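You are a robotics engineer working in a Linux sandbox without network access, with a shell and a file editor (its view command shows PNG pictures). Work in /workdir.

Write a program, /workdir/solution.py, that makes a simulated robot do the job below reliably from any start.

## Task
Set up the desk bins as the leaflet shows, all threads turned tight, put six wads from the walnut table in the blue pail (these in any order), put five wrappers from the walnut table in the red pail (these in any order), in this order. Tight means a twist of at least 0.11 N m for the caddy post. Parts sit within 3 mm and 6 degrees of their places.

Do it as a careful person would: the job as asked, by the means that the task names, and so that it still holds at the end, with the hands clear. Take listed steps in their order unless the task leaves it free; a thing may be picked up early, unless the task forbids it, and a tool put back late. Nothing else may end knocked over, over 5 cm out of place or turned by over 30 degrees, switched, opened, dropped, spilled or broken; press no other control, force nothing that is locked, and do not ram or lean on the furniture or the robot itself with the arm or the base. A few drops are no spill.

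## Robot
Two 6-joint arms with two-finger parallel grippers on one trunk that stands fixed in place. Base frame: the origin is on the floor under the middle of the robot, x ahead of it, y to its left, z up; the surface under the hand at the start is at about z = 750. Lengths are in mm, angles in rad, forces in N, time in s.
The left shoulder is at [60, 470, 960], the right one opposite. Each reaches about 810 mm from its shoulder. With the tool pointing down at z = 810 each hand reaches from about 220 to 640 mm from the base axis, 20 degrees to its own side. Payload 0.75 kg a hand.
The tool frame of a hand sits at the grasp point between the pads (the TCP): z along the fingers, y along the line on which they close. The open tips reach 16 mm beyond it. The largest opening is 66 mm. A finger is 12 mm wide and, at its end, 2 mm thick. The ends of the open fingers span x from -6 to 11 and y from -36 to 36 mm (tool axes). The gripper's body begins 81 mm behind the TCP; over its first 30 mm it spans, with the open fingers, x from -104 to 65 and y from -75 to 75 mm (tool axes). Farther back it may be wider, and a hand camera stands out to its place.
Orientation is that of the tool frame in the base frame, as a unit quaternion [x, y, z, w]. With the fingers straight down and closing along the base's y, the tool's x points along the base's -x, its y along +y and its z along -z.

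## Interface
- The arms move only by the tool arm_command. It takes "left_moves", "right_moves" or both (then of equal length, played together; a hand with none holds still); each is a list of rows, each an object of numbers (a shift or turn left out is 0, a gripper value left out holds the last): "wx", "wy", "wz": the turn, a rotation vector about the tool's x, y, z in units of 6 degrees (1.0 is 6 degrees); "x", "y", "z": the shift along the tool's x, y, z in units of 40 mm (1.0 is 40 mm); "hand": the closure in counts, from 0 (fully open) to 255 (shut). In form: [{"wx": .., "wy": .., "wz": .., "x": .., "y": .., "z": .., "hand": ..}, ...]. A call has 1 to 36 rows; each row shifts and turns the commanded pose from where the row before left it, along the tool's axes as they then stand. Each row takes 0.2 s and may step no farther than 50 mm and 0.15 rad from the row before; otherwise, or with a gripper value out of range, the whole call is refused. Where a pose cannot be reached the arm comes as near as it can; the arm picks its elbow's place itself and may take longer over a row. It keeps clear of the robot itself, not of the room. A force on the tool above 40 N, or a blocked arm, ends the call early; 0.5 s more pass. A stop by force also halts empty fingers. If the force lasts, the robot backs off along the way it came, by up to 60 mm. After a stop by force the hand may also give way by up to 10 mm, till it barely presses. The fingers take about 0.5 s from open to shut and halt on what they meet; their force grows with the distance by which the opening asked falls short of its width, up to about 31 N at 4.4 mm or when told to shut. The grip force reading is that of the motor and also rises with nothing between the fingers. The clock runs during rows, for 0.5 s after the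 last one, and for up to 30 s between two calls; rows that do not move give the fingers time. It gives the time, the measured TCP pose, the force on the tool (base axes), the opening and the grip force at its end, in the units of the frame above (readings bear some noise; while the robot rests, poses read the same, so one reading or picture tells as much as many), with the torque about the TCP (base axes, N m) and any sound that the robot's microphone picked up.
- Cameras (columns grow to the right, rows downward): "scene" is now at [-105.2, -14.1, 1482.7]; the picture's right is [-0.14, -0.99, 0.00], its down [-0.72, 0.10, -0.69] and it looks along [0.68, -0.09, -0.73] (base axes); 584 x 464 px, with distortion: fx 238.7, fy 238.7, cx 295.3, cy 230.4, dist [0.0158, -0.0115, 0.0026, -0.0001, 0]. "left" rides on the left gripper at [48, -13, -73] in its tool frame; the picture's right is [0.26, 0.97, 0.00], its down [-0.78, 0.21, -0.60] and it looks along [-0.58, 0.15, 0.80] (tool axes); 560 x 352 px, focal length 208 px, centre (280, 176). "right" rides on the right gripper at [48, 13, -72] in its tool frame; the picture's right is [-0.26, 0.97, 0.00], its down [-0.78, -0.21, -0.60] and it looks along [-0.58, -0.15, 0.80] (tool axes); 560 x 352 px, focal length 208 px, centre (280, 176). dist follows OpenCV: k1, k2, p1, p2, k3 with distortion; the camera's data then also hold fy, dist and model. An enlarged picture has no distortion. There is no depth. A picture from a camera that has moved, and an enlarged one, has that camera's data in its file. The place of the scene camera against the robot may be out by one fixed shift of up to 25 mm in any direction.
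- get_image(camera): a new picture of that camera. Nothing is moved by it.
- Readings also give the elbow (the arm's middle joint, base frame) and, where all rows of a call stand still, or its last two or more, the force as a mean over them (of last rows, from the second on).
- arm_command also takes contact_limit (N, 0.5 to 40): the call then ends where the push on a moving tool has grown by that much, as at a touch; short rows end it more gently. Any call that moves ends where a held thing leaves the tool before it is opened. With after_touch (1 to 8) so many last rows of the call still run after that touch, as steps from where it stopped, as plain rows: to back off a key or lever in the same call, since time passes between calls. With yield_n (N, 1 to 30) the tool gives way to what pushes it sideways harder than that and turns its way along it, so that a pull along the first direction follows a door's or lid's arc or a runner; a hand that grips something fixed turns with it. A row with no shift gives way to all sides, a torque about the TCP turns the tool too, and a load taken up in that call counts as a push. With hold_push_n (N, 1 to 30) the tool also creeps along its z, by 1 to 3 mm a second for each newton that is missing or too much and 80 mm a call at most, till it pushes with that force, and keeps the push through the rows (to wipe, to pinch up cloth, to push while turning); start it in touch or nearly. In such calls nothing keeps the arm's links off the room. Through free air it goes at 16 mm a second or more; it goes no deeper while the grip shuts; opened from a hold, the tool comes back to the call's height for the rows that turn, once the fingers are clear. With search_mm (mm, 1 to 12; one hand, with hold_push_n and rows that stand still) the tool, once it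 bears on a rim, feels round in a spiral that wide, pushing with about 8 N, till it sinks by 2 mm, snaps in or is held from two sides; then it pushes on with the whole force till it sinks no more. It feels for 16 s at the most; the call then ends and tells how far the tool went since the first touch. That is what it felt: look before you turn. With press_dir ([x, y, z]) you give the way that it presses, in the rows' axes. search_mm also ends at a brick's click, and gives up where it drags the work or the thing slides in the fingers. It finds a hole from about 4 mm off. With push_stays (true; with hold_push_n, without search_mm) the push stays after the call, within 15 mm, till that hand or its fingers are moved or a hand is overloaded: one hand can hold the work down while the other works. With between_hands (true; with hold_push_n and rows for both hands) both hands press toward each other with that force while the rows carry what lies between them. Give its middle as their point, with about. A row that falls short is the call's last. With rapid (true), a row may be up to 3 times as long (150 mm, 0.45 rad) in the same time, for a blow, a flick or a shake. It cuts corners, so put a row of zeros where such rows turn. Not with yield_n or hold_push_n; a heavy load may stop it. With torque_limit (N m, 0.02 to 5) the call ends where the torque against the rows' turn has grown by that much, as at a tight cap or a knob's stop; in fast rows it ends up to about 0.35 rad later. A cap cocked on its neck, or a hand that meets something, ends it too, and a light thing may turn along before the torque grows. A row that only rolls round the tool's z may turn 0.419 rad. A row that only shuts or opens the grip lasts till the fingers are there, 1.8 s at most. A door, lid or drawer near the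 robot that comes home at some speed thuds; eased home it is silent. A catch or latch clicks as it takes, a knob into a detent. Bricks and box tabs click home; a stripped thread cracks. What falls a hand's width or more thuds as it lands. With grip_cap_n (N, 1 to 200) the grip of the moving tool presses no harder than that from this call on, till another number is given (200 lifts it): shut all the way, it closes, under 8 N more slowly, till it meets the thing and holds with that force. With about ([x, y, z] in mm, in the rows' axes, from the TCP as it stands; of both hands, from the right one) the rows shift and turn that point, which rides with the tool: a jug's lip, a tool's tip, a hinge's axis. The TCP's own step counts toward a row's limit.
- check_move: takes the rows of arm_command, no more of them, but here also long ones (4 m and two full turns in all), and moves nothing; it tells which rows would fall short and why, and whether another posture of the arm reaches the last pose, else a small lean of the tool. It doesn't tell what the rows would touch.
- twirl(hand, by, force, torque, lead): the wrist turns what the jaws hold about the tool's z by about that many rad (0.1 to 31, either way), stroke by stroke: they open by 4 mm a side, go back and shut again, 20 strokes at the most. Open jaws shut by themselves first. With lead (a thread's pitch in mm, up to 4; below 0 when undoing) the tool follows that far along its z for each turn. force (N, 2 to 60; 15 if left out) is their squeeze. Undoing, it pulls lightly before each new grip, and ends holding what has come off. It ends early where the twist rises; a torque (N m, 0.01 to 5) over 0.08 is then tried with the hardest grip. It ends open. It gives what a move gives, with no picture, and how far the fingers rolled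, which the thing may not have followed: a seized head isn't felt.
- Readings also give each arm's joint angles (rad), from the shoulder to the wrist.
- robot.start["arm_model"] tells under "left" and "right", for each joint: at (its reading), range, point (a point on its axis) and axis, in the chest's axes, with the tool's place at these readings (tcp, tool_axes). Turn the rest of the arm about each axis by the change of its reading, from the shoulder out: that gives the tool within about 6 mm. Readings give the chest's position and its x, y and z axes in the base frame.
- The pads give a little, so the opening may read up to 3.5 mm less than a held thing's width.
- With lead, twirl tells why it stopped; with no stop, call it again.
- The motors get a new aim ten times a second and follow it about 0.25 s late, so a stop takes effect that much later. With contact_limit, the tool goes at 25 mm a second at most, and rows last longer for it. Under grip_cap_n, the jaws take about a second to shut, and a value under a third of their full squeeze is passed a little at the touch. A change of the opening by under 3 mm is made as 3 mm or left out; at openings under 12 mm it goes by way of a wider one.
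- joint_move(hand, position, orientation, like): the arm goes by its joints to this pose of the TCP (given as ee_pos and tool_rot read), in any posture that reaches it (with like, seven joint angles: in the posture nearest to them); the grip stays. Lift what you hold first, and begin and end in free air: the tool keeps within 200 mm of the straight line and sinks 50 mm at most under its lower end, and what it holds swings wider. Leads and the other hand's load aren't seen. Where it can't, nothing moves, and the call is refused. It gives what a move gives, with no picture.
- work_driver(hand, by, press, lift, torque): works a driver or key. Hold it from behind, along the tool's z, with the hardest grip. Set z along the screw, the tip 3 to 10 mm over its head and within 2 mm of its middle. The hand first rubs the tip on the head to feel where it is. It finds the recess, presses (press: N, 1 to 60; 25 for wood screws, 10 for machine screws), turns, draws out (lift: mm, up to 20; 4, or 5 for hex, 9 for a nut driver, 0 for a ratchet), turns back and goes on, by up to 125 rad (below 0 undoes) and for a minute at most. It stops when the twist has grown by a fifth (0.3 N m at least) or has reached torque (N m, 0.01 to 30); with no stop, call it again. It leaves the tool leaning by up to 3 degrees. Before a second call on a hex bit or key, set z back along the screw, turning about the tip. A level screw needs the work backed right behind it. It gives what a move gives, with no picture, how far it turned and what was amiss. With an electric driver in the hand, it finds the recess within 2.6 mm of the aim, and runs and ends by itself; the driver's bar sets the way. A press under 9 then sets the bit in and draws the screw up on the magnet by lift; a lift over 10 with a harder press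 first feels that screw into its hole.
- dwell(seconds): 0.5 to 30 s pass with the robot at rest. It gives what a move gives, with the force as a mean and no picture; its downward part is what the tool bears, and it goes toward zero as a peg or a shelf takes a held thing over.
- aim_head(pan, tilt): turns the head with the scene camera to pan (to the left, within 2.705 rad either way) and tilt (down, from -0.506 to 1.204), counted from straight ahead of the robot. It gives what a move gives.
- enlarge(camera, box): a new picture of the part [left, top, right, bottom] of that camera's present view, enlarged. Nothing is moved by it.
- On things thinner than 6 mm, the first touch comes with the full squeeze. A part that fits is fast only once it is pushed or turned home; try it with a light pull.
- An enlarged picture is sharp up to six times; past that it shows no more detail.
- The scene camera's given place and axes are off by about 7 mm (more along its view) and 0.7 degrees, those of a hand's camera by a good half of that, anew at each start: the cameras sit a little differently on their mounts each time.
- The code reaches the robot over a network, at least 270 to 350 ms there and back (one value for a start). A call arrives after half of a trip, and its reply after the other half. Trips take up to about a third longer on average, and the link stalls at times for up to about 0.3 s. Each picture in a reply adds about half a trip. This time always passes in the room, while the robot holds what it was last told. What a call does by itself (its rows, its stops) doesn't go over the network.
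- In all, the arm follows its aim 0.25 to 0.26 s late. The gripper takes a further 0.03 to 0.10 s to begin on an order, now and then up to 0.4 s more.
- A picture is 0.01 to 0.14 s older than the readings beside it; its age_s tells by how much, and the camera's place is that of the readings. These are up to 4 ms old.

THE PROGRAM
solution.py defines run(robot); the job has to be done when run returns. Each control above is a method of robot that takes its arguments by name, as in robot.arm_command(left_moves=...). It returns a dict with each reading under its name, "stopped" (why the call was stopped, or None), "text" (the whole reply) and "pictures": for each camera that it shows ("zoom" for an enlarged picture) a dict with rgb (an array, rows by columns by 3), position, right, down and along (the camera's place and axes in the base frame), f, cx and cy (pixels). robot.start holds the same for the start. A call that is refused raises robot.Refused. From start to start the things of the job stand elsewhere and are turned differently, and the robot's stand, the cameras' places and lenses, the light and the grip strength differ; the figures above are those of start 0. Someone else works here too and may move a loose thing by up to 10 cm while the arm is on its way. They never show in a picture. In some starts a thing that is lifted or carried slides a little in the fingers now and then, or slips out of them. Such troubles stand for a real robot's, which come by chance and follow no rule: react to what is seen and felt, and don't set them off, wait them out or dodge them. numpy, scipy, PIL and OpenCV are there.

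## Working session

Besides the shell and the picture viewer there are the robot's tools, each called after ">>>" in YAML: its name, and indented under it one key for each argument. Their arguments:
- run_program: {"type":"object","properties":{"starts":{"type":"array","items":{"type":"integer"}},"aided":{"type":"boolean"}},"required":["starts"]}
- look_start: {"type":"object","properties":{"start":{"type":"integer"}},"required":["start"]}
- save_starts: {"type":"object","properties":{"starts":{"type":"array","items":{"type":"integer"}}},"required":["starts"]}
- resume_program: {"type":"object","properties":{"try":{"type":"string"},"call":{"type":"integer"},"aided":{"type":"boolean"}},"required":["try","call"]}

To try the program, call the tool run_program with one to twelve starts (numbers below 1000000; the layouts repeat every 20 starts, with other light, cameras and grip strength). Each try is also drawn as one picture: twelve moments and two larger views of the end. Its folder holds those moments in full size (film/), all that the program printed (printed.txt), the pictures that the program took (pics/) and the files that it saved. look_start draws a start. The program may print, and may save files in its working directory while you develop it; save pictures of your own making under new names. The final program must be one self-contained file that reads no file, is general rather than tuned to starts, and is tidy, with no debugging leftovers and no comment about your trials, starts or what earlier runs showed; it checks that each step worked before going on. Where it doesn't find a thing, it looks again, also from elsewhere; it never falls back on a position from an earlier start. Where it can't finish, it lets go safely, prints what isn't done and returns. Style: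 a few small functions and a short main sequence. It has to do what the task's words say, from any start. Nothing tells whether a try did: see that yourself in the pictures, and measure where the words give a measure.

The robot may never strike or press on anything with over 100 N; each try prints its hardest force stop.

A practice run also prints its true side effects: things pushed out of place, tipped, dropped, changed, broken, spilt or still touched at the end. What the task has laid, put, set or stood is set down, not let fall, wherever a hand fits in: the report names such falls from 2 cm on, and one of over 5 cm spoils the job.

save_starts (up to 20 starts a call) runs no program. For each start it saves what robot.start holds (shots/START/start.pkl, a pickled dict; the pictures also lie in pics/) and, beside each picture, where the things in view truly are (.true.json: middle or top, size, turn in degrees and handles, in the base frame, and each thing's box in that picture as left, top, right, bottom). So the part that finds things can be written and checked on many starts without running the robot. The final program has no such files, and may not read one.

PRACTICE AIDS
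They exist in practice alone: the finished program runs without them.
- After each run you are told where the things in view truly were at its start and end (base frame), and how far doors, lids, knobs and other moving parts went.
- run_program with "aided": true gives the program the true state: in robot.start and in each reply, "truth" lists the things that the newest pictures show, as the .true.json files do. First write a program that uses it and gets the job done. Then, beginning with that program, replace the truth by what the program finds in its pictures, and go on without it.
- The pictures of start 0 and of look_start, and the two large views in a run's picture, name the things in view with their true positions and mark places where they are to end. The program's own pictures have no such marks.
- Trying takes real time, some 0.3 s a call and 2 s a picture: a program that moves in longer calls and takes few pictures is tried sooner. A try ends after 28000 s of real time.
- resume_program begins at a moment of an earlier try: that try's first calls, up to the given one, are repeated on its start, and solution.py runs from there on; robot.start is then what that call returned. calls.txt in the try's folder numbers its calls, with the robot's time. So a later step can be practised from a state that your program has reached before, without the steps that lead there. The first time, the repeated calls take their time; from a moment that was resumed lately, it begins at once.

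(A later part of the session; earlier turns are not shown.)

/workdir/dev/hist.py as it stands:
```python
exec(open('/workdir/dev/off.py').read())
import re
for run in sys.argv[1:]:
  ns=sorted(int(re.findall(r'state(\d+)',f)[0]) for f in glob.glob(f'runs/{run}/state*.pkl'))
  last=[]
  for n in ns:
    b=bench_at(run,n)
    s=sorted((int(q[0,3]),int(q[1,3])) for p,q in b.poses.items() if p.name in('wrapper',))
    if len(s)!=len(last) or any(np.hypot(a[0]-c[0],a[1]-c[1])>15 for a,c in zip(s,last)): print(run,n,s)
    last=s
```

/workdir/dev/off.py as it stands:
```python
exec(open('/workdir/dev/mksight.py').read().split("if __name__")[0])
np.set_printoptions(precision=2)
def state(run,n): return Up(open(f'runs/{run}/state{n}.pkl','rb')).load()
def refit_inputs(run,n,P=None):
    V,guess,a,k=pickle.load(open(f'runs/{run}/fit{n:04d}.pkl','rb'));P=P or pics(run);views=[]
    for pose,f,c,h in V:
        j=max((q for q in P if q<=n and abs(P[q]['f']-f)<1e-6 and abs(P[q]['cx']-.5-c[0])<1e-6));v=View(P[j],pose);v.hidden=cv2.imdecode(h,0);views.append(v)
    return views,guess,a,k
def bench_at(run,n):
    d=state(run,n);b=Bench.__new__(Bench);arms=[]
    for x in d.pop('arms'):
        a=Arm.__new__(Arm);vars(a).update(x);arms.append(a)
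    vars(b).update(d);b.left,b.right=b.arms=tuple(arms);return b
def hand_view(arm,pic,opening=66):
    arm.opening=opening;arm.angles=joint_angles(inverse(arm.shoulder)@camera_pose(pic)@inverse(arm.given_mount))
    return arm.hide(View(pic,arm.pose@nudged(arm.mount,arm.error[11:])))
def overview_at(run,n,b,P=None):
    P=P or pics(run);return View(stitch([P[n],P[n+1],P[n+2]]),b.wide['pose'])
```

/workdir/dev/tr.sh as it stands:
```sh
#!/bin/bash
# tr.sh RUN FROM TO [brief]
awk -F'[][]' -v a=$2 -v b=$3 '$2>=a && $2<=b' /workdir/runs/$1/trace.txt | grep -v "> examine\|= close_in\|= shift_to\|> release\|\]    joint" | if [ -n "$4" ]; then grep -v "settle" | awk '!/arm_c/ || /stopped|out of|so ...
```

>>> run_program:
  starts: [99,100,101,102,103,104,105,106,107,110,111,117]
  aided: true

```text
start 99: the program ran to its end; ended at 1544 s after 856 calls; force stops 0; side effects: none; picture: runs/079_start99/film.png
truly, at the start (base frame, mm): bin caddy middle [549.0, -165.0, 765.0], turned -93.0 degrees; blue pail middle [634.0, 78.0, 810.0], turned -163.0 degrees; blue sign middle [445.0, -542.0, 779.0], turned -100.0 degrees; red pail middle [667.0, -406.0, 810.0], turned -78.0 degrees; red sign middle [411.0, -536.0, 779.0], turned -100.0 degrees; caddy post middle [480.0, -548.0, 834.0], turned 80.0 degrees; carrying knob middle [311.0, 253.0, 767.0], turned 12.0 degrees; yellow pail ring middle [720.0, 292.0, 758.0], turned -65.0 degrees; green pail ring middle [664.0, -601.0, 758.0], turned -129.0 degrees; wad middle [353.0, -372.0, 762.0], turned 125.0 degrees; blue pail top [634.0, 78.0, 754.0], turned -163.0 degrees; wad middle [346.0, -266.0, 763.0], turned -19.0 degrees; wad middle [337.0, -587.0, 763.0], turned -158.0 degrees;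 wad middle [490.0, 124.0, 762.0], turned -113.0 degrees; wad middle [415.0, -152.0, 763.0], turned -15.0 degrees; wad middle [545.0, 405.0, 761.0], turned -171.0 degrees
truly, at the end (base frame, mm): bin caddy middle [347.0, -7.0, 765.0], turned -92.0 degrees; blue pail middle [362.0, 74.0, 818.0], turned -90.0 degrees; blue sign middle [289.0, 75.0, 779.0], turned -92.0 degrees; red pail middle [358.0, -88.0, 818.0], turned -95.0 degrees; red sign middle [284.0, -84.0, 779.0], turned -92.0 degrees; caddy post middle [361.0, -7.0, 842.0], turned -152.0 degrees; carrying knob middle [361.0, -7.0, 923.0], turned 70.0 degrees; yellow pail ring middle [362.0, 74.0, 874.0], turned -66.0 degrees; green pail ring middle [358.0, -88.0, 874.0], turned -43.0 degrees; blue pail top [362.0, 74.0, 762.0], turned -90.0 degrees; wad middle [340.0, 53.0, 775.0], turned 138.0 degrees; wad middle [379.0, 47.0, 779.0], turned 20.0 degrees; wad middle [353.0, 71.0, 794.0], turned 170.0 degrees; wad middle [392.0, 91.0, 778.0], turned 116.0 degrees; wad middle [385.0, 66.0, 806.0], turned -98.0 degrees; wrapper middle [370.0, -73.0, 772.0], turned -43.0 degrees
[856] DONE

start 100: the program ran to its end; ended at 1526 s after 886 calls; force stops 0; side effects: none; picture: runs/079_start100/film.png
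truly, at the start (base frame, mm): bin caddy middle [580.0, -99.0, 765.0], turned -88.0 degrees; blue pail middle [664.0, 139.0, 810.0], turned 90.0 degrees; blue sign middle [516.0, -536.0, 779.0], turned -112.0 degrees; red pail middle [629.0, -343.0, 810.0], turned 171.0 degrees; red sign middle [484.0, -523.0, 779.0], turned -112.0 degrees; caddy post middle [549.0, -549.0, 834.0], turned 68.0 degrees; carrying knob middle [599.0, 267.0, 767.0], turned -85.0 degrees; yellow pail ring middle [749.0, 300.0, 758.0], turned -24.0 degrees; green pail ring middle [684.0, -509.0, 758.0], turned 98.0 degrees; wad middle [388.0, -365.0, 763.0], turned -69.0 degrees; blue pail top [664.0, 139.0, 754.0], turned 90.0 degrees; wad middle [368.0, 16.0, 763.0], turned -30.0 degrees; wad middle [478.0, -347.0, 763.0], turned -31.0 degrees; wad middle [297.0, -339.0, 762.0], turned -31.0 degrees; wad middle [430.0, 150.0, 761.0], turned -76.0 degrees; wad middle [348.0, 145.0, 762.0], turned 12.0 degrees
truly, at the end (base frame, mm): bin caddy middle [333.0, -21.0, 765.0], turned -93.0 degrees; blue pail middle [351.0, 57.0, 818.0], turned -91.0 degrees; blue sign middle [276.0, 62.0, 779.0], turned -92.0 degrees; red pail middle [344.0, -101.0, 818.0], turned -94.0 degrees; red sign middle [268.0, -97.0, 779.0], turned -93.0 degrees; caddy post middle [347.0, -22.0, 842.0], turned 166.0 degrees; carrying knob middle [347.0, -22.0, 923.0], turned -148.0 degrees; yellow pail ring middle [351.0, 57.0, 874.0], turned -24.0 degrees; green pail ring middle [344.0, -101.0, 874.0], turned -174.0 degrees; wad middle [363.0, 36.0, 779.0], turned 31.0 degrees; blue pail top [351.0, 57.0, 762.0], turned -91.0 degrees; wad middle [326.0, 81.0, 776.0], turned 57.0 degrees; wad middle [353.0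, 61.0, 773.0], turned 43.0 degrees; wad middle [359.0, 85.0, 789.0], turned -135.0 degrees; wad middle [323.0, 42.0, 778.0], turned 122.0 degrees; wrapper middle [365.0, -131.0, 780.0], turned 41.0 degrees
[886] DONE

start 101: the program ran to its end; ended at 1874 s after 1016 calls; force stops 0; side effects: none; picture: runs/079_start101/film.png
truly, at the start (base frame, mm): bin caddy middle [630.0, -91.0, 765.0], turned -87.0 degrees; blue pail middle [647.0, 147.0, 810.0], turned 8.0 degrees; blue sign middle [504.0, -569.0, 779.0], turned -84.0 degrees; red pail middle [660.0, -368.0, 810.0], turned 101.0 degrees; red sign middle [470.0, -573.0, 779.0], turned -84.0 degrees; caddy post middle [539.0, -565.0, 834.0], turned 96.0 degrees; carrying knob middle [424.0, 258.0, 767.0], turned 85.0 degrees; yellow pail ring middle [739.0, 331.0, 758.0], turned -157.0 degrees; green pail ring middle [767.0, -543.0, 758.0], turned 145.0 degrees; wad middle [474.0, -65.0, 763.0], turned -36.0 degrees; blue pail top [647.0, 147.0, 754.0], turned 8.0 degrees; wad middle [375.0, -2.0, 763.0], turned 25.0 degrees; wad middle [491.0, -144.0, 762.0], turned 149.0 degrees; wad middle [420.0, 357.0, 761.0], turned -63.0 degrees; wad middle [477.0, -444.0, 763.0], turned -166.0 degrees; wad middle [393.0, -548.0, 762.0], turned 8.0 degrees
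truly, at the end (base frame, mm): bin caddy middle [342.0, 2.0, 765.0], turned -92.0 degrees; blue pail middle [359.0, 81.0, 818.0], turned -91.0 degrees; blue sign middle [284.0, 83.0, 779.0], turned -92.0 degrees; red pail middle [353.0, -80.0, 818.0], turned -93.0 degrees; red sign middle [279.0, -75.0, 779.0], turned -93.0 degrees; caddy post middle [356.0, 2.0, 842.0], turned -166.0 degrees; carrying knob middle [356.0, 2.0, 923.0], turned 53.0 degrees; yellow pail ring middle [359.0, 81.0, 874.0], turned -158.0 degrees; green pail ring middle [353.0, -80.0, 874.0], turned -126.0 degrees; wad middle [362.0, 50.0, 778.0], turned 31.0 degrees; blue pail top [359.0, 81.0, 762.0], turned -91.0 degrees; wad middle [365.0, 85.0, 793.0], turned -101.0 degrees; wad middle [391.0, 70.0, 782.0], turned -64.0 degrees; wad middle [383.0, 104.0, 777.0], turned -37.0 degrees; wad middle [376.0, 81.0, 814.0], turned 120.0 degrees; wrapper middle [342.0, -72.0, 772.0], turned 60.0 degrees
[131] trouble fetch_caddy 1 : the wrapper has slipped out of the fingers
[156] trouble fetch_caddy 1 : the wrapper has slipped out of the fingers
[635] trouble mount green ring . : the fingers met something on their way to the green ring
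[838] trouble bin_piece wad blue pail : the wad is no longer where it was
[1016] DONE

start 102: the program ran to its end; ended at 1586 s after 894 calls; force stops 0; side effects: none; picture: runs/079_start102/film.png
truly, at the start (base frame, mm): bin caddy middle [536.0, -160.0, 765.0], turned -90.0 degrees; blue pail middle [643.0, 77.0, 810.0], turned 6.0 degrees; blue sign middle [451.0, -562.0, 779.0], turned -86.0 degrees; red pail middle [632.0, -403.0, 810.0], turned -87.0 degrees; red sign middle [416.0, -565.0, 779.0], turned -86.0 degrees; caddy post middle [486.0, -560.0, 834.0], turned 94.0 degrees; carrying knob middle [436.0, 371.0, 767.0], turned 7.0 degrees; yellow pail ring middle [583.0, 230.0, 758.0], turned -84.0 degrees; green pail ring middle [702.0, -593.0, 758.0], turned -126.0 degrees; wad middle [516.0, 385.0, 761.0], turned 166.0 degrees; wad middle [308.0, -569.0, 762.0], turned 166.0 degrees; wad middle [694.0, -207.0, 763.0], turned 60.0 degrees; wad middle [309.0, 269.0, 762.0], turned 42.0 degrees; wad middle [429.0, 57.0, 763.0], turned 91.0 degrees; wad middle [506.0, -373.0, 763.0], turned -177.0 degrees; wrapper middle [321.0, -173.0, 760.0], turned 150.0 degrees
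truly, at the end (base frame, mm): bin caddy middle [343.0, 5.0, 765.0], turned -91.0 degrees; blue pail middle [358.0, 84.0, 818.0], turned -93.0 degrees; blue sign middle [284.0, 85.0, 779.0], turned -91.0 degrees; red pail middle [356.0, -76.0, 818.0], turned -92.0 degrees; red sign middle [281.0, -73.0, 779.0], turned -91.0 degrees; caddy post middle [357.0, 4.0, 842.0], turned -72.0 degrees; carrying knob middle [357.0, 4.0, 923.0], turned 36.0 degrees; yellow pail ring middle [358.0, 84.0, 874.0], turned -113.0 degrees; green pail ring middle [356.0, -76.0, 874.0], turned -36.0 degrees; wad middle [363.0, 72.0, 775.0], turned 19.0 degrees; blue pail top [358.0, 84.0, 762.0], turned -93.0 degrees; wad middle [327.0, 73.0, 779.0], turned -77.0 degrees; wad middle [354.0, 86.0, 795.0], turned 90.0 degrees; wad middle [390.0, 95.0, 781.0], turned 118.0 degrees; wad middle [369.0, 118.0, 803.0], turned -13.0 degrees; wrapper middle [354.0, -55.0, 780.0], turned 177.0 degrees
[750] trouble bin_strays wad blue pail : the wad is no longer where it was
[762] trouble bin_strays wad blue pail : the wad is no longer where it was
[805] trouble bin_piece wrapper red pail : the wrapper has slipped out of the fingers
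[894] DONE

start 103: the program ran to its end; ended at 3972 s after 2282 calls; force stops 19, the hardest at 56 N; side effects: none; picture: runs/079_start103/film.png
truly, at the start (base frame, mm): bin caddy middle [616.0, 103.0, 765.0], turned -85.0 degrees; blue pail middle [640.0, 370.0, 810.0], turned -84.0 degrees; blue sign middle [485.0, -315.0, 779.0], turned -90.0 degrees; red pail middle [687.0, -163.0, 810.0], turned -101.0 degrees; red sign middle [450.0, -315.0, 779.0], turned -90.0 degrees; caddy post middle [520.0, -315.0, 834.0], turned 90.0 degrees; carrying knob middle [576.0, 491.0, 767.0], turned -90.0 degrees; yellow pail ring middle [767.0, 570.0, 758.0], turned -134.0 degrees; green pail ring middle [687.0, -332.0, 758.0], turned -107.0 degrees; wad middle [535.0, 302.0, 763.0], turned -100.0 degrees; wad middle [294.0, 55.0, 763.0], turned 72.0 degrees; wad middle [569.0, -139.0, 763.0], turned -7.0 degrees; wad middle [387.0, 314.0, 762.0], turned 172.0 degrees; wad middle [435.0, 398.0, 761.0], turned -159.0 degrees; wad middle [274.0, -313.0, 762.0], turned -61.0 degrees; wrapper middle [448.0, 513.0, 760.0], turned -126.0 degrees
truly, at the end (base frame, mm): bin caddy middle [353.0, 10.0, 765.0], turned -91.0 degrees; blue pail middle [366.0, 90.0, 818.0], turned -89.0 degrees; blue sign middle [293.0, 90.0, 779.0], turned -91.0 degrees; red pail middle [366.0, -71.0, 818.0], turned -93.0 degrees; red sign middle [290.0, -69.0, 779.0], turned -91.0 degrees; caddy post middle [367.0, 10.0, 842.0], turned 10.0 degrees; carrying knob middle [367.0, 10.0, 923.0], turned -151.0 degrees; yellow pail ring middle [366.0, 90.0, 874.0], turned 135.0 degrees; green pail ring middle [366.0, -71.0, 874.0], turned -50.0 degrees; wad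 middle [370.0, 99.0, 775.0], turned -153.0 degrees; blue pail top [366.0, 90.0, 762.0], turned -89.0 degrees; wad middle [391.0, 113.0, 799.0], turned -36.0 degrees; wad middle [372.0, 56.0, 781.0], turned -133.0 degrees; wad middle [368.0, 81.0, 792.0], turned -174.0 degrees; wad middle [350.0, 118.0, 795.0], turned 162.0 degrees; wad middle [368.0, 101.0, 818.0], turned 93.0 degrees
[797] trouble bin_piece wad blue pail : the wad did not come up
[903] trouble bin_piece wrapper red pail : the wrapper has slipped out of the fingers
[921] trouble bin_piece wrapper red pail : the wrapper has slipped out of the fingers
[1119] trouble bin_piece wrapper red pail : the wrapper could not be taken
[1260] trouble bin_piece wrapper red pail : the wrapper could not be taken
[1302] trouble bin_piece wrapper red pail : no further wrapper is to be had
[1445] trouble bin_piece wrapper red pail : the wrapper could not be taken
[1586] trouble bin_piece wrapper red pail : the wrapper could not be taken
[1628] trouble bin_piece wrapper red pail : no further wrapper is to be had
[1772] trouble bin_piece wrapper red pail : the wrapper could not be taken
[1913] trouble bin_piece wrapper red pail : the wrapper could not be taken
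[1955] trouble bin_piece wrapper red pail : no further wrapper is to be had
[2098] trouble bin_piece wrapper red pail : the wrapper could not be taken
[2239] trouble bin_piece wrapper red pail : the wrapper could not be taken
[2282] trouble bin_piece wrapper red pail : no further wrapper is to be had
[2282] FAILED attempt Trouble(Trouble('no further wrapper is to be had'))

start 104: the program ran to its end; ended at 1459 s after 884 calls; force stops 0; side effects: none; picture: runs/079_start104/film.png
truly, at the start (base frame, mm): bin caddy middle [576.0, -62.0, 765.0], turned 78.0 degrees; blue pail middle [616.0, 179.0, 810.0], turned -95.0 degrees; blue sign middle [469.0, -429.0, 779.0], turned -90.0 degrees; red pail middle [603.0, -310.0, 810.0], turned -94.0 degrees; red sign middle [434.0, -429.0, 779.0], turned -90.0 degrees; caddy post middle [504.0, -429.0, 834.0], turned 90.0 degrees; carrying knob middle [520.0, 459.0, 767.0], turned 32.0 degrees; yellow pail ring middle [763.0, 373.0, 758.0], turned -18.0 degrees; green pail ring middle [718.0, -512.0, 758.0], turned 29.0 degrees; wad middle [495.0, 191.0, 762.0], turned -63.0 degrees; wad middle [411.0, -18.0, 761.0], turned 5.0 degrees; wad middle [346.0, -344.0, 762.0], turned -51.0 degrees; wad middle [265.0, -23.0, 763.0], turned -37.0 degrees; wad middle [388.0, 165.0, 763.0], turned -158.0 degrees; wad middle [466.0, -323.0, 763.0], turned 141.0 degrees; wrapper middle [393.0, -113.0, 760.0], turned 159.0 degrees
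truly, at the end (base frame, mm): bin caddy middle [346.0, -4.0, 765.0], turned -92.0 degrees; blue pail middle [363.0, 76.0, 818.0], turned -93.0 degrees; blue sign middle [288.0, 78.0, 779.0], turned -92.0 degrees; red pail middle [356.0, -84.0, 818.0], turned -91.0 degrees; red sign middle [281.0, -81.0, 779.0], turned -92.0 degrees; caddy post middle [360.0, -5.0, 842.0], turned 142.0 degrees; carrying knob middle [360.0, -5.0, 923.0], turned -60.0 degrees; yellow pail ring middle [363.0, 76.0, 874.0], turned -15.0 degrees; green pail ring middle [356.0, -84.0, 874.0], turned 119.0 degrees; wad middle [376.0, 104.0, 778.0], turned -4.0 degrees; blue pail top [363.0, 76.0, 762.0], turned -93.0 degrees; wad middle [334.0, 89.0, 778.0], turned -113.0 degrees; wad middle [395.0, 76.0, 784.0], turned -21.0 degrees; wad middle [362.0, 70.0, 774.0], turned 126.0 degrees; wad middle [363.0, 74.0, 798.0], turned 62.0 degrees; red pail top [356.0, -84.0, 762.0], turned -91.0 degrees
[200] trouble fetch_caddy 1 : the fingers missed the caddy
[884] DONE

start 105: the program ran to its end; ended at 1664 s after 966 calls; force stops 0; side effects: none; picture: runs/079_start105/film.png
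truly, at the start (base frame, mm): bin caddy middle [514.0, 153.0, 765.0], turned -85.0 degrees; blue pail middle [628.0, 412.0, 810.0], turned -114.0 degrees; blue sign middle [377.0, -298.0, 779.0], turned -112.0 degrees; red pail middle [602.0, -98.0, 810.0], turned -178.0 degrees; red sign middle [345.0, -285.0, 779.0], turned -112.0 degrees; caddy post middle [410.0, -311.0, 834.0], turned 68.0 degrees; carrying knob middle [511.0, 457.0, 767.0], turned -2.0 degrees; yellow pail ring middle [669.0, 640.0, 758.0], turned 74.0 degrees; green pail ring middle [730.0, -356.0, 758.0], turned 54.0 degrees; wad middle [424.0, 503.0, 761.0], turned 179.0 degrees; wad middle [683.0, 131.0, 763.0], turned -179.0 degrees; wad middle [301.0, -116.0, 763.0], turned -57.0 degrees; wad middle [409.0, -102.0, 762.0], turned -87.0 degrees; wad middle [374.0, 84.0, 763.0], turned -53.0 degrees; wad middle [280.0, 174.0, 762.0], turned 161.0 degrees; wrapper middle [727.0, -219.0, 760.0], turned 16.0 degrees
truly, at the end (base frame, mm): bin caddy middle [341.0, -5.0, 765.0], turned -91.0 degrees; blue pail middle [356.0, 74.0, 818.0], turned -90.0 degrees; blue sign middle [281.0, 75.0, 779.0], turned -91.0 degrees; red pail middle [352.0, -86.0, 818.0], turned -88.0 degrees; red sign middle [278.0, -84.0, 779.0], turned -91.0 degrees; caddy post middle [355.0, -5.0, 842.0], turned -133.0 degrees; carrying knob middle [355.0, -5.0, 923.0], turned -93.0 degrees; yellow pail ring middle [356.0, 74.0, 874.0], turned -52.0 degrees; green pail ring middle [352.0, -86.0, 874.0], turned 56.0 degrees; wad middle [355.0, 105.0, 779.0], turned 149.0 degrees; blue pail top [356.0, 74.0, 762.0], turned -90.0 degrees; wad middle [388.0, 84.0, 782.0], turned -78.0 degrees; wad middle [357.0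, 75.0, 798.0], turned 4.0 degrees; wad middle [353.0, 72.0, 774.0], turned -57.0 degrees; wad middle [324.0, 86.0, 779.0], turned 75.0 degrees; wad middle [343.0, 107.0, 808.0], turned -162.0 degrees
[127] trouble fetch_caddy 1 : the fingers missed the wad
[966] DONE

start 106: the program ran to its end; ended at 1367 s after 814 calls; force stops 0; side effects: none; picture: runs/079_start106/film.png
truly, at the start (base frame, mm): bin caddy middle [537.0, -57.0, 765.0], turned -89.0 degrees; blue pail middle [599.0, 182.0, 810.0], turned -94.0 degrees; blue sign middle [424.0, -507.0, 779.0], turned -109.0 degrees; red pail middle [665.0, -346.0, 810.0], turned -93.0 degrees; red sign middle [391.0, -495.0, 779.0], turned -109.0 degrees; caddy post middle [458.0, -518.0, 834.0], turned 71.0 degrees; carrying knob middle [568.0, 295.0, 767.0], turned 88.0 degrees; yellow pail ring middle [615.0, 453.0, 758.0], turned 149.0 degrees; green pail ring middle [673.0, -549.0, 758.0], turned -168.0 degrees; wad middle [673.0, -130.0, 762.0], turned 105.0 degrees; wad middle [409.0, -277.0, 762.0], turned -145.0 degrees; wad middle [305.0, -287.0, 763.0], turned 164.0 degrees; wad middle [346.0, 339.0, 763.0], turned -81.0 degrees; wad middle [272.0, 10.0, 761.0], turned 76.0 degrees; wad middle [320.0, -168.0, 763.0], turned 167.0 degrees; wrapper middle [361.0, 130.0, 760.0], turned -18.0 degrees
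truly, at the end (base frame, mm): bin caddy middle [341.0, -14.0, 765.0], turned -92.0 degrees; blue pail middle [357.0, 65.0, 818.0], turned -89.0 degrees; blue sign middle [283.0, 69.0, 779.0], turned -92.0 degrees; red pail middle [352.0, -93.0, 818.0], turned -91.0 degrees; red sign middle [277.0, -91.0, 779.0], turned -93.0 degrees; caddy post middle [355.0, -15.0, 842.0], turned -158.0 degrees; carrying knob middle [355.0, -15.0, 923.0], turned 86.0 degrees; yellow pail ring middle [357.0, 65.0, 874.0], turned 59.0 degrees; green pail ring middle [352.0, -93.0, 874.0], turned -75.0 degrees; wad middle [354.0, 69.0, 773.0], turned 147.0 degrees; blue pail top [357.0, 65.0, 762.0], turned -89.0 degrees; wad middle [359.0, 54.0, 794.0], turned -158.0 degrees; wad middle [373.0, 35.0, 776.0], turned -138.0 degrees; wad middle [382.0, 84.0, 777.0], turned -46.0 degrees; wad middle [343.0, 97.0, 791.0], turned 9.0 degrees; wad middle [371.0, 95.0, 807.0], turned -37.0 degrees
[814] DONE

start 107: the program ran to its end; ended at 1636 s after 959 calls; force stops 0; side effects: none; picture: runs/079_start107/film.png
truly, at the start (base frame, mm): bin caddy middle [610.0, -118.0, 765.0], turned -90.0 degrees; blue pail middle [613.0, 124.0, 810.0], turned -83.0 degrees; blue sign middle [416.0, -510.0, 779.0], turned -65.0 degrees; red pail middle [559.0, -351.0, 810.0], turned 179.0 degrees; red sign middle [384.0, -525.0, 779.0], turned -65.0 degrees; caddy post middle [448.0, -496.0, 834.0], turned 115.0 degrees; carrying knob middle [292.0, -17.0, 767.0], turned 162.0 degrees; yellow pail ring middle [744.0, 297.0, 758.0], turned 163.0 degrees; green pail ring middle [685.0, -541.0, 758.0], turned 146.0 degrees; wad middle [371.0, 25.0, 763.0], turned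 140.0 degrees; wad middle [422.0, 138.0, 763.0], turned -146.0 degrees; wad middle [310.0, -293.0, 763.0], turned 75.0 degrees; wad middle [392.0, 293.0, 762.0], turned -84.0 degrees; wad middle [489.0, 64.0, 761.0], turned -12.0 degrees; wad middle [439.0, -302.0, 762.0], turned -151.0 degrees; wrapper middle [459.0, -159.0, 760.0], turned -77.0 degrees
truly, at the end (base frame, mm): bin caddy middle [337.0, 3.0, 765.0], turned -90.0 degrees; blue pail middle [349.0, 83.0, 818.0], turned -86.0 degrees; blue sign middle [276.0, 83.0, 779.0], turned -90.0 degrees; red pail middle [349.0, -77.0, 818.0], turned -93.0 degrees; red sign middle [277.0, -76.0, 779.0], turned -90.0 degrees; caddy post middle [351.0, 4.0, 842.0], turned -35.0 degrees; carrying knob middle [351.0, 4.0, 923.0], turned 73.0 degrees; yellow pail ring middle [349.0, 83.0, 874.0], turned 163.0 degrees; green pail ring middle [349.0, -77.0, 874.0], turned -124.0 degrees; wad middle [375.0, 64.0, 779.0], turned -142.0 degrees; blue pail top [349.0, 83.0, 762.0], turned -86.0 degrees; wad middle [319.0, 73.0, 778.0], turned -52.0 degrees; wad middle [346.0, 87.0, 773.0], turned -15.0 degrees; wad middle [337.0, 115.0, 779.0], turned -160.0 degrees; wad middle [349.0, 81.0, 795.0], turned -172.0 degrees; wad middle [376.0, 104.0, 776.0], turned -44.0 degrees
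[809] trouble bin_strays wad blue pail : the right arm was stopped: out of reach
[821] trouble bin_strays wad blue pail : the wad is no longer where it was
[959] DONE

start 110: the program ran to its end; ended at 1618 s after 896 calls; force stops 0; side effects: none; picture: runs/079_start110/film.png
truly, at the start (base frame, mm): bin caddy middle [569.0, -34.0, 765.0], turned -84.0 degrees; blue pail middle [620.0, 235.0, 810.0], turned 38.0 degrees; blue sign middle [350.0, -390.0, 779.0], turned -75.0 degrees; red pail middle [602.0, -286.0, 810.0], turned -87.0 degrees; red sign middle [316.0, -399.0, 779.0], turned -75.0 degrees; caddy post middle [384.0, -381.0, 834.0], turned 105.0 degrees; carrying knob middle [294.0, 415.0, 767.0], turned -42.0 degrees; yellow pail ring middle [690.0, 446.0, 758.0], turned 16.0 degrees; green pail ring middle [593.0, -465.0, 758.0], turned -36.0 degrees; wad middle [484.0, 176.0, 762.0], turned 36.0 degrees; wad middle [354.0, -129.0, 763.0], turned 28.0 degrees; wad middle [440.0, -117.0, 763.0], turned -72.0 degrees; wad middle [374.0, 73.0, 763.0], turned 152.0 degrees; wad middle [293.0, 68.0, 762.0], turned -62.0 degrees; wad middle [327.0, 335.0, 761.0], turned 158.0 degrees; wrapper middle [469.0, -275.0, 760.0], turned 2.0 degrees
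truly, at the end (base frame, mm): bin caddy middle [339.0, -1.0, 765.0], turned -92.0 degrees; blue pail middle [356.0, 78.0, 818.0], turned -90.0 degrees; blue sign middle [281.0, 81.0, 779.0], turned -92.0 degrees; red pail middle [348.0, -83.0, 818.0], turned -91.0 degrees; red sign middle [275.0, -78.0, 779.0], turned -92.0 degrees; caddy post middle [353.0, -2.0, 842.0], turned 178.0 degrees; carrying knob middle [353.0, -2.0, 923.0], turned -13.0 degrees; yellow pail ring middle [356.0, 78.0, 874.0], turned -72.0 degrees; green pail ring middle [348.0, -83.0, 874.0], turned 28.0 degrees; wad middle [359.0, 110.0, 777.0], turned -20.0 degrees; blue pail top [356.0, 78.0, 762.0], turned -90.0 degrees; wad middle [353.0, 87.0, 795.0], turned -30.0 degrees; wad middle [386.0, 89.0, 781.0], turned 56.0 degrees; wad middle [322.0, 70.0, 790.0], turned 101.0 degrees; wad middle [383.0, 55.0, 780.0], turned 40.0 degrees; wad middle [350.0, 77.0, 773.0], turned -158.0 degrees
[615] trouble mount blue sign . : the blue sign is not to be seen
[896] DONE

start 111: the program ran to its end; ended at 1587 s after 913 calls; force stops 0; side effects: none; picture: runs/079_start111/film.png
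truly, at the start (base frame, mm): bin caddy middle [597.0, -102.0, 765.0], turned -102.0 degrees; blue pail middle [662.0, 147.0, 810.0], turned -92.0 degrees; blue sign middle [492.0, -552.0, 779.0], turned -91.0 degrees; red pail middle [748.0, -345.0, 810.0], turned 3.0 degrees; red sign middle [457.0, -551.0, 779.0], turned -91.0 degrees; caddy post middle [527.0, -553.0, 834.0], turned 89.0 degrees; carrying knob middle [491.0, 274.0, 767.0], turned 58.0 degrees; yellow pail ring middle [736.0, 311.0, 758.0], turned 7.0 degrees; green pail ring middle [720.0, -522.0, 758.0], turned 152.0 degrees; wad middle [487.0, -441.0, 763.0], turned -136.0 degrees; blue pail top [662.0, 147.0, 754.0], turned -92.0 degrees; wad middle [458.0, -199.0, 762.0], turned -91.0 degrees; wad middle [481.0, 124.0, 761.0], turned -79.0 degrees; wad middle [278.0, -391.0, 763.0], turned -36.0 degrees; wad middle [423.0, -305.0, 762.0], turned -68.0 degrees; wad middle [324.0, 41.0, 763.0], turned 61.0 degrees
truly, at the end (base frame, mm): bin caddy middle [341.0, -7.0, 765.0], turned -93.0 degrees; blue pail middle [359.0, 71.0, 818.0], turned -96.0 degrees; blue sign middle [285.0, 75.0, 779.0], turned -93.0 degrees; red pail middle [349.0, -89.0, 818.0], turned -96.0 degrees; red sign middle [276.0, -84.0, 779.0], turned -94.0 degrees; caddy post middle [355.0, -8.0, 842.0], turned 41.0 degrees; carrying knob middle [355.0, -8.0, 923.0], turned -35.0 degrees; yellow pail ring middle [359.0, 71.0, 874.0], turned 3.0 degrees; green pail ring middle [349.0, -89.0, 874.0], turned -122.0 degrees; wad middle [359.0, 76.0, 775.0], turned -69.0 degrees; blue pail top [359.0, 71.0, 762.0], turned -96.0 degrees; wad middle [355.0, 35.0, 778.0], turned 172.0 degrees; wad middle [364.0, 106.0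, 782.0], turned 12.0 degrees; wad middle [391.0, 81.0, 778.0], turned 126.0 degrees; wad middle [380.0, 58.0, 794.0], turned 95.0 degrees; wrapper middle [356.0, -79.0, 771.0], turned 136.0 degrees
[913] DONE

start 117: the program ran to its end; ended at 1339 s after 785 calls; force stops 0; side effects: none; picture: runs/079_start117/film.png
truly, at the start (base frame, mm): bin caddy middle [499.0, 137.0, 765.0], turned -75.0 degrees; blue pail middle [595.0, 380.0, 810.0], turned -86.0 degrees; blue sign middle [477.0, -309.0, 779.0], turned -101.0 degrees; red pail middle [595.0, -105.0, 810.0], turned -90.0 degrees; red sign middle [442.0, -302.0, 779.0], turned -101.0 degrees; caddy post middle [511.0, -315.0, 834.0], turned 79.0 degrees; carrying knob middle [439.0, 532.0, 767.0], turned 95.0 degrees; yellow pail ring middle [553.0, 655.0, 758.0], turned 162.0 degrees; green pail ring middle [620.0, -258.0, 758.0], turned -91.0 degrees; wad middle [477.0, -402.0, 763.0], turned -172.0 degrees; wad middle [422.0, -160.0, 762.0], turned 4.0 degrees; wad middle [376.0, -280.0, 763.0], turned 178.0 degrees; wad middle [559.0, 518.0, 762.0], turned 61.0 degrees; wad middle [360.0, 429.0, 763.0], turned -124.0 degrees; wrapper middle [442.0, 410.0, 760.0], turned -102.0 degrees; red pail top [595.0, -105.0, 754.0], turned -90.0 degrees
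truly, at the end (base frame, mm): bin caddy middle [345.0, 1.0, 765.0], turned -91.0 degrees; blue pail middle [360.0, 79.0, 818.0], turned -90.0 degrees; blue sign middle [285.0, 81.0, 779.0], turned -91.0 degrees; red pail middle [358.0, -80.0, 818.0], turned -94.0 degrees; red sign middle [283.0, -78.0, 779.0], turned -91.0 degrees; caddy post middle [359.0, 1.0, 842.0], turned -137.0 degrees; carrying knob middle [359.0, 1.0, 923.0], turned 2.0 degrees; yellow pail ring middle [360.0, 79.0, 874.0], turned 38.0 degrees; green pail ring middle [358.0, -80.0, 874.0], turned -66.0 degrees; wad middle [356.0, 80.0, 775.0], turned 134.0 degrees; wad middle [390.0, 77.0, 777.0], turned -96.0 degrees; wad middle [369.0, 106.0, 782.0], turned -107.0 degrees; wad middle [352.0, 84.0, 802.0], turned -22.0 degrees; red pail top [358.0, -80.0, 762.0], turned -94.0 degrees; wrapper middle [362.0, -82.0, 800.0], turned -73.0 degrees; wrapper middle [370.0, -66.0, 810.0], turned -67.0 degrees
[785] DONE
```

```bash
cd /workdir; python3 dev/hist.py 079_start103 | tail -14; W=190 dev/tr.sh 079_start103 885 1010 | grep -v "trim\|weigh\|fit caddy\|checkpoint" | head -120
```

```text
079_start103 434 [(280, 246), (338, 411), (341, -301), (346, -226), (439, 506)]
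079_start103 888 [(280, 246), (339, 411), (345, -225), (439, 506)]
079_start103 903 [(280, 246), (339, 411), (439, 506)]
079_start103 921 [(280, 245), (427, -203), (439, 506), (449, -233)]
079_start103 964 [(427, -202), (439, 506), (449, -233)]
079_start103 981 [(427, -202), (449, -233)]
079_start103 1119 [(288, -296), (329, -307)]
079_start103 1260 [(297, -325), (335, -317)]
079_start103 1445 [(307, -288), (339, -313)]
079_start103 1586 [(392, -423), (431, -440)]
079_start103 1772 [(354, -417), (395, -419)]
079_start103 1913 [(316, -367), (351, -349)]
079_start103 2098 [(432, -445), (466, -428)]
079_start103 2239 [(433, -479), (438, -518)]
[885] arm_c r n=9 p=[364.1 -71.7 855.3] F=[0. 0.8 0.6] w=37.2 T=0.0 t=1523.0
[886] arm_c r n=1 p=[363.2 -71.1 854.6] F=[-0.3 -0.1 1. ] w=47.1 T=-0.01 t=1524.1
[887] arm_c r n=6 p=[363.1 -71.1 913.5] F=[ 0.3 0.3 -2.3] w=47.1 T=-0.02 t=1526.2
[888] arm_c r n=1 p=[363.8 -70.7 916. ] F=[-1.1 0. -2.4] w=66.0 T=0.02 t=1527.4
[888] STEP put wrapper 2 in the red pail
[888] > close_in right wrapper . <[ 0. 0. 18.5] y0.0 t0.0>
[889] arm_c r n=26 p=[ 345. -227.9 834.4] F=[ 0.7 -0.3 1.4] w=66.0 T=0.0 t=1533.6
[890] = examine right wrapper -> False 0.0s
[890] > close_in right wrapper . <[ 0. 0. 18.5] y0.0 t0.0>
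[891] arm_c r n=4 p=[ 348.2 -230.2 833. ] F=[ 2.6 2.2 -0.4] w=66.0 T=0.03 t=1535.8
[892] = examine right wrapper -> True 0.0s
[893] arm_c r n=3 p=[ 349.9 -234.5 795.1] F=[0.9 0.1 1.6] w=66.0 T=0.04 t=1537.9
[893] settle [-0.7 -2.4 -2.3 -0.2 0.2 0.1] -> [-0.7 -2.4 -2.3 -0.2 0.2 0.1] 0
[894] arm_c r n=4 {'contact_limit': 10} p=[ 348.4 -234.6 767.4] F=[-2.5 -2.7 2.4] w=66.0 T=0.05 t=1539.9
[895] arm_c r n=1 p=[ 348.5 -234.1 766.2] F=[-4. -2.7 4.4] w=65.8 T=0.01 t=1540.9
[896] arm_c r n=1 p=[ 348.8 -233.9 766.1] F=[-4.3 -4.1 10.2] w=65.5 T=-0.09 t=1542.0
[897] arm_c r n=1 {'grip_cap_n': 12} p=[ 351.1 -233.1 765.8] F=[-3.7 -4.1 11.5] w=38.2 T=0.05 t=1545.8
[898] arm_c r n=1 p=[ 350.8 -233.2 766. ] F=[-0.5 -0.4 0.9] w=38.2 T=0.04 t=1547.4
[899] arm_c r n=1 {'grip_cap_n': 20} p=[ 351.1 -233.7 766. ] F=[ 0.4 -0.2 0.7] w=38.0 T=-0.03 t=1549.0
[900] arm_c r n=4 p=[ 349.4 -234.8 778.7] F=[-0.1 0.2 -3.9] w=38.0 T=0.04 t=1550.7
[900] > put_in_pail right red pail
[900] > way_into right red pail 48.00
[900] = way_into right red pail 48.00 -> (a(18, 6),<[365.1 -70. 882. ] y-142.3 t0.0>,.) 0.4s
[901] arm_c r n=19 p=[ 421.5 -227.8 833.7] F=[1.5 0.8 1.1] w=0.0 T=-0.02 t=1554.4 stopped in row 7 (right hand): the held thing left the tool
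[902] arm_c r n=1 p=[ 421.5 -228. 833.6] F=[ 1.4 0.1 -0.8] w=16.1 T=-0.01 t=1555.7
[903] arm_c r n=4 p=[ 421.2 -227.7 876. ] F=[ 1. 0.8 -2.7] w=16.1 T=-0.05 t=1557.3
[903] ! put_in_pail the wrapper has slipped out of the fingers
[903] ## trouble bin_piece wrapper red pail : the wrapper has slipped out of the fingers
[903] > recover
[904] arm_c r n=11 p=[ 282.1 -518.7 1078.7] F=[ 2.2 -0.7 1.5] w=16.1 T=0.0 t=1560.4
[910] > close_in left wrapper . <[ 0. 0. 18.5] y180.0 t0.0>
[911] arm_c l n=13 p=[343.2 411.2 836.6] F=[ 0.7 -0.2 2.5] w=66.0 T=0.04 t=1568.8
[912] = examine left wrapper -> True 0.1s
[913] arm_c l n=4 p=[347.6 410.5 795.3] F=[-0.2 0.8 2. ] w=66.0 T=0.01 t=1571.0
[913] settle [ 1. -1.9 -0.6 -0.3 0.1 0.1] -> [ 1. -1.9 -0.6 -0.3 0.1 0.1] 0
[914] arm_c l n=4 {'contact_limit': 10} p=[347.6 411.7 767.4] F=[1.6 0.3 2.5] w=66.0 T=-0.02 t=1573.1
[915] arm_c l n=1 p=[347.3 411.8 766.5] F=[-0.7 -0.2 9.1] w=66.0 T=-0.06 t=1574.2
[916] arm_c l n=1 {'grip_cap_n': 12} p=[347.1 411.8 766.4] F=[-2. 1.6 14. ] w=40.3 T=0.01 t=1580.0
[917] arm_c l n=1 p=[346.8 411.4 766.7] F=[-0.2 0.4 -1.7] w=40.0 T=-0.01 t=1581.6
[918] arm_c l n=1 {'grip_cap_n': 20} p=[347.2 411.3 767.3] F=[-0.1 0.2 6.6] w=38.5 T=0.07 t=1582.7
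[919] arm_c l n=4 p=[348.1 409.8 784.7] F=[-0.4 -0.2 2.1] w=0.0 T=0.0 t=1585.0 stopped in row 4 (left hand): the held thing left the tool
[920] arm_c l n=1 p=[348.4 409.7 784.8] F=[-0.8 -0.7 -0.1] w=16.1 T=0.03 t=1586.3
[921] arm_c l n=4 p=[347.9 410.3 829.7] F=[ 0.5 0.9 -1.8] w=16.1 T=-0.01 t=1587.9
[921] ## trouble bin_piece wrapper red pail : the wrapper has slipped out of the fingers
[921] > recover
[922] arm_c l n=14 p=[ 279.6 517.8 1075.2] F=[ 1.3 0.2 -2.8] w=16.1 T=0.02 t=1591.6
[928] > close_in left wrapper . <[-5. 0. 18.5] y-170.0 t0.0>
[929] arm_c l n=1 p=[ 278.6 520. 1076.1] F=[ 0.8 -0.3 0.1] w=65.5 T=0.03 t=1598.0
[930] arm_c l n=15 p=[348.5 406. 837.5] F=[ 0. -0.1 1.3] w=65.5 T=0.05 t=1601.9
[931] = examine left wrapper -> True 0.1s
[932] arm_c l n=4 p=[355.7 406.8 795.8] F=[-2.1 0.8 1. ] w=65.5 T=-0.01 t=1604.2
[932] settle [ 0.5 1.3 -0.1 0.1 0.1 -0.1] -> [ 0.5 1.3 -0.1 0.1 0.1 -0.1] 0
[933] arm_c l n=5 {'contact_limit': 10} p=[355.5 405.6 767.4] F=[ 0.9 -0.1 1.9] w=65.5 T=0.0 t=1606.4
[934] arm_c l n=1 p=[355.6 406.1 766.3] F=[-0.9 0.8 12.2] w=65.5 T=-0.04 t=1607.4
[935] arm_c l n=1 {'grip_cap_n': 12} p=[353.7 404.7 766.3] F=[-7. 0.5 19.8] w=51.7 T=-0.06 t=1613.3
[936] arm_c l n=1 p=[354.2 405.2 766.5] F=[ 2.4 0.3 -1.1] w=42.1 T=0.01 t=1614.5
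[937] arm_c l n=1 {'grip_cap_n': 20} p=[353.7 404.6 766.5] F=[-0.2 0.7 0.6] w=39.3 T=0.01 t=1615.5
[938] arm_c l n=4 p=[352.6 404.7 782.5] F=[ 0.3 0.5 -2.9] w=39.3 T=-0.02 t=1617.2
[938] > put_in_pail left red pail
[938] > way_into left red pail 49.30
[938] = way_into left red pail 49.30 -> (a(18, 6),<[365. -69.9 882. ] y-76.1 t16.0>,.) 0.5s
[939] arm_c l n=17 p=[354.2 -73. 929.8] F=[-5.7 7. 0. ] w=39.3 T=-0.02 t=1621.9
[942] arm_c l n=7 p=[365.8 -69.9 873.2] F=[-0.1 -0.5 2.7] w=39.3 T=-0.02 t=1625.4
[943] arm_c l n=1 p=[365.9 -69.7 872.7] F=[-1.1 1.6 0.5] w=50.2 T=0.06 t=1626.7
[944] arm_c l n=4 p=[359.1 -57.9 912.7] F=[ 3.7 -7.2 0.2] w=50.2 T=0.01 t=1628.3
[945] arm_c l n=1 p=[358.7 -57.5 912.7] F=[ 4.2 -5.3 -1.1] w=66.0 T=-0.01 t=1629.4
[945] STEP put wrapper 3 in the red pail
[945] > close_in left wrapper . <[ 0. 0. 18.5] y180.0 t0.0>
[946] arm_c l n=36 p=[276.6 247.7 956.9] F=[ 0.2 -0.9 2.3] w=66.0 T=0.01 t=1637.7
[947] arm_c l n=3 p=[278.1 248.4 833.1] F=[-0.3 -0.4 1.3] w=66.0 T=0.05 t=1639.1
[948] = examine left wrapper -> True 0.0s
[949] arm_c l n=3 p=[286.3 253.6 796.4] F=[ 0.3 -1.1 1.5] w=66.0 T=-0.03 t=1641.2
[949] settle [-1. 1.8 0.2 0.2 0.2 -0.4] -> [-1. 1.8 0.2 0.2 0.2 -0.4] 0
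[950] arm_c l n=5 {'contact_limit': 10} p=[287.5 252.8 769.2] F=[0.6 0.5 1.9] w=66.0 T=-0.05 t=1643.2
[951] arm_c l n=1 p=[286.7 252.7 767.2] F=[-0.1 0.2 2.5] w=66.0 T=-0.05 t=1644.3
[952] arm_c l n=1 p=[286.8 252.7 766.9] F=[-0.6 1.5 12.4] w=66.0 T=-0.06 t=1645.3
[953] arm_c l n=1 {'grip_cap_n': 12} p=[286.2 254.2 766.7] F=[-4.5 5.6 21.9] w=43.4 T=0.09 t=1651.8
[954] arm_c l n=1 p=[286.1 253.9 766.8] F=[ 1.5 -1.2 -1.9] w=36.9 T=-0.01 t=1652.9
[955] arm_c l n=1 {'grip_cap_n': 20} p=[286.1 253.9 766.9] F=[ 1.1 -1.2 -2.3] w=33.3 T=-0.01 t=1653.9
[956] arm_c l n=4 p=[287.4 252.7 783.9] F=[ 0. 0.1 -3.8] w=33.3 T=-0.02 t=1655.6
[956] > put_in_pail left red pail
[956] > way_into left red pail 43.30
[956] = way_into left red pail 43.30 -> (a(18, 6),<[364.9 -70. 882. ] y-76.1 t16.0>,.) 0.5s
[957] arm_c l n=36 p=[539.2 113.2 932.1] F=[-6. 3.5 1. ] w=33.3 T=0.0 t=1664.2
[958] arm_c l n=10 p=[354.5 -72.5 934.2] F=[ 0.9 -1.6 1.6] w=33.3 T=0.03 t=1667.1
[961] arm_c l n=7 p=[368.2 -71.2 871.3] F=[ 0.3 -0.3 2.2] w=33.3 T=0.0 t=1670.7
[962] arm_c l n=1 p=[367.6 -69.6 866.9] F=[-2.9 3.5 0.2] w=43.2 T=-0.02 t=1671.9
[963] arm_c l n=5 p=[359.6 -58.3 912.7] F=[ 4.1 -7.2 -0.9] w=43.2 T=-0.02 t=1673.8
[964] arm_c l n=1 p=[358.5 -56.7 912.5] F=[ 0.9 -1.1 -2.1] w=66.0 T=-0.01 t=1675.1
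[964] STEP put wrapper 4 in the red pail
[964] > close_in left wrapper . <[ 0. 0. 18.5] y180.0 t0.0>
[965] arm_c l n=23 p=[440.1 506. 835.1] F=[ 0.9 -0.3 1.9] w=66.0 T=-0.04 t=1680.7
[966] = examine left wrapper -> True 0.0s
[967] arm_c l n=4 p=[446.4 509.3 797.7] F=[-3.7 -0.2 1.1] w=66.0 T=0.03 t=1683.0
[967] settle [ 1.6 -0.8 1.8 0.1 -0.1 -0. ] -> [ 1.6 -0.8 1.8 0.1 -0.1 -0. ] 0
[968] arm_c l n=5 {'contact_limit': 10} p=[445.8 509.7 769.5] F=[ 0.8 -0.4 1.5] w=66.0 T=-0.03 t=1685.2
[969] arm_c l n=1 p=[445.7 510.1 767.8] F=[ 0.6 -0.3 1.4] w=66.0 T=-0.03 t=1686.3
[970] arm_c l n=1 p=[445.7 510.3 766.6] F=[-0.5 0.2 7.7] w=66.0 T=0.01 t=1687.3
[971] arm_c l n=1 {'grip_cap_n': 12} p=[443.8 511.9 766. ] F=[-5.2 0. 12.4] w=36.9 T=0.0 t=1692.6
[972] arm_c l n=1 p=[443.7 511.8 766.2] F=[-0.2 -1.4 2.6] w=36.7 T=-0.02 t=1694.2
[973] arm_c l n=1 {'grip_cap_n': 20} p=[443.6 511.8 766.2] F=[1.1 0.4 1.7] w=36.4 T=-0.02 t=1695.8
[974] arm_c l n=4 p=[442. 511.5 780.8] F=[ 0.6 -0.5 -3.4] w=36.4 T=-0.01 t=1697.5
[974] > put_in_pail left red pail
[974] > way_into left red pail 46.40
[974] = way_into left red pail 46.40 -> (a(18, 6),<[364.9 -70. 882. ] y-76.1 t16.0>,.) 0.6s
[975] arm_c l n=19 p=[351.9 -71. 929.3] F=[-5.2 5.9 -2.1] w=36.4 T=-0.03 t=1702.7
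[978] arm_c l n=7 p=[365. -71.6 868.7] F=[ 0.2 -1.4 1.9] w=36.4 T=-0.02 t=1706.2
[979] arm_c l n=1 p=[365.4 -70.9 866.6] F=[-1.6 3.2 1.1] w=46.3 T=-0.01 t=1707.5
[980] arm_c l n=5 p=[358.9 -58.7 910. ] F=[ 6.2 -8.9 -0.4] w=46.3 T=-0.03 t=1709.3
[981] arm_c l n=1 p=[358.2 -57.6 909.5] F=[ 5.6 -9.2 -0.8] w=66.0 T=0.02 t=1710.6
[981] STEP put wrapper 5 in the red pail
[981] > rake_free wrapper
[982] arm_c l n=20 p=[ 283.9 520.2 1079.5] F=[3.2 0.3 1.6] w=66.0 T=0.0 t=1715.6
[984] arm_c r n=11 p=[ 467.2 -229. 920. ] F=[-7. -4.3 -1. ] w=16.1 T=0.01 t=1719.7
[985] = examine right wrapper -> False 0.0s
[985] > rake right a(6, 4, 4)
[986] arm_c r n=4 p=[ 465.2 -219.6 827.4] F=[ 5.7 3.8 -2.3] w=16.1 T=0.01 t=1722.0
[987] arm_c r n=3 p=[ 464.1 -217. 798.5] F=[0.1 0.9 1.6] w=16.1 T=0.02 t=1723.5
[988] arm_c r n=4 {'contact_limit': 20} p=[ 465.3 -218.1 767.6] F=[-0.8 0.8 1.5] w=16.1 T=0.0 t=1725.5
[989] arm_c r n=1 p=[ 465.2 -218.4 767.2] F=[ 0.4 -0.1 0.6] w=16.1 T=0.01 t=1726.6
```

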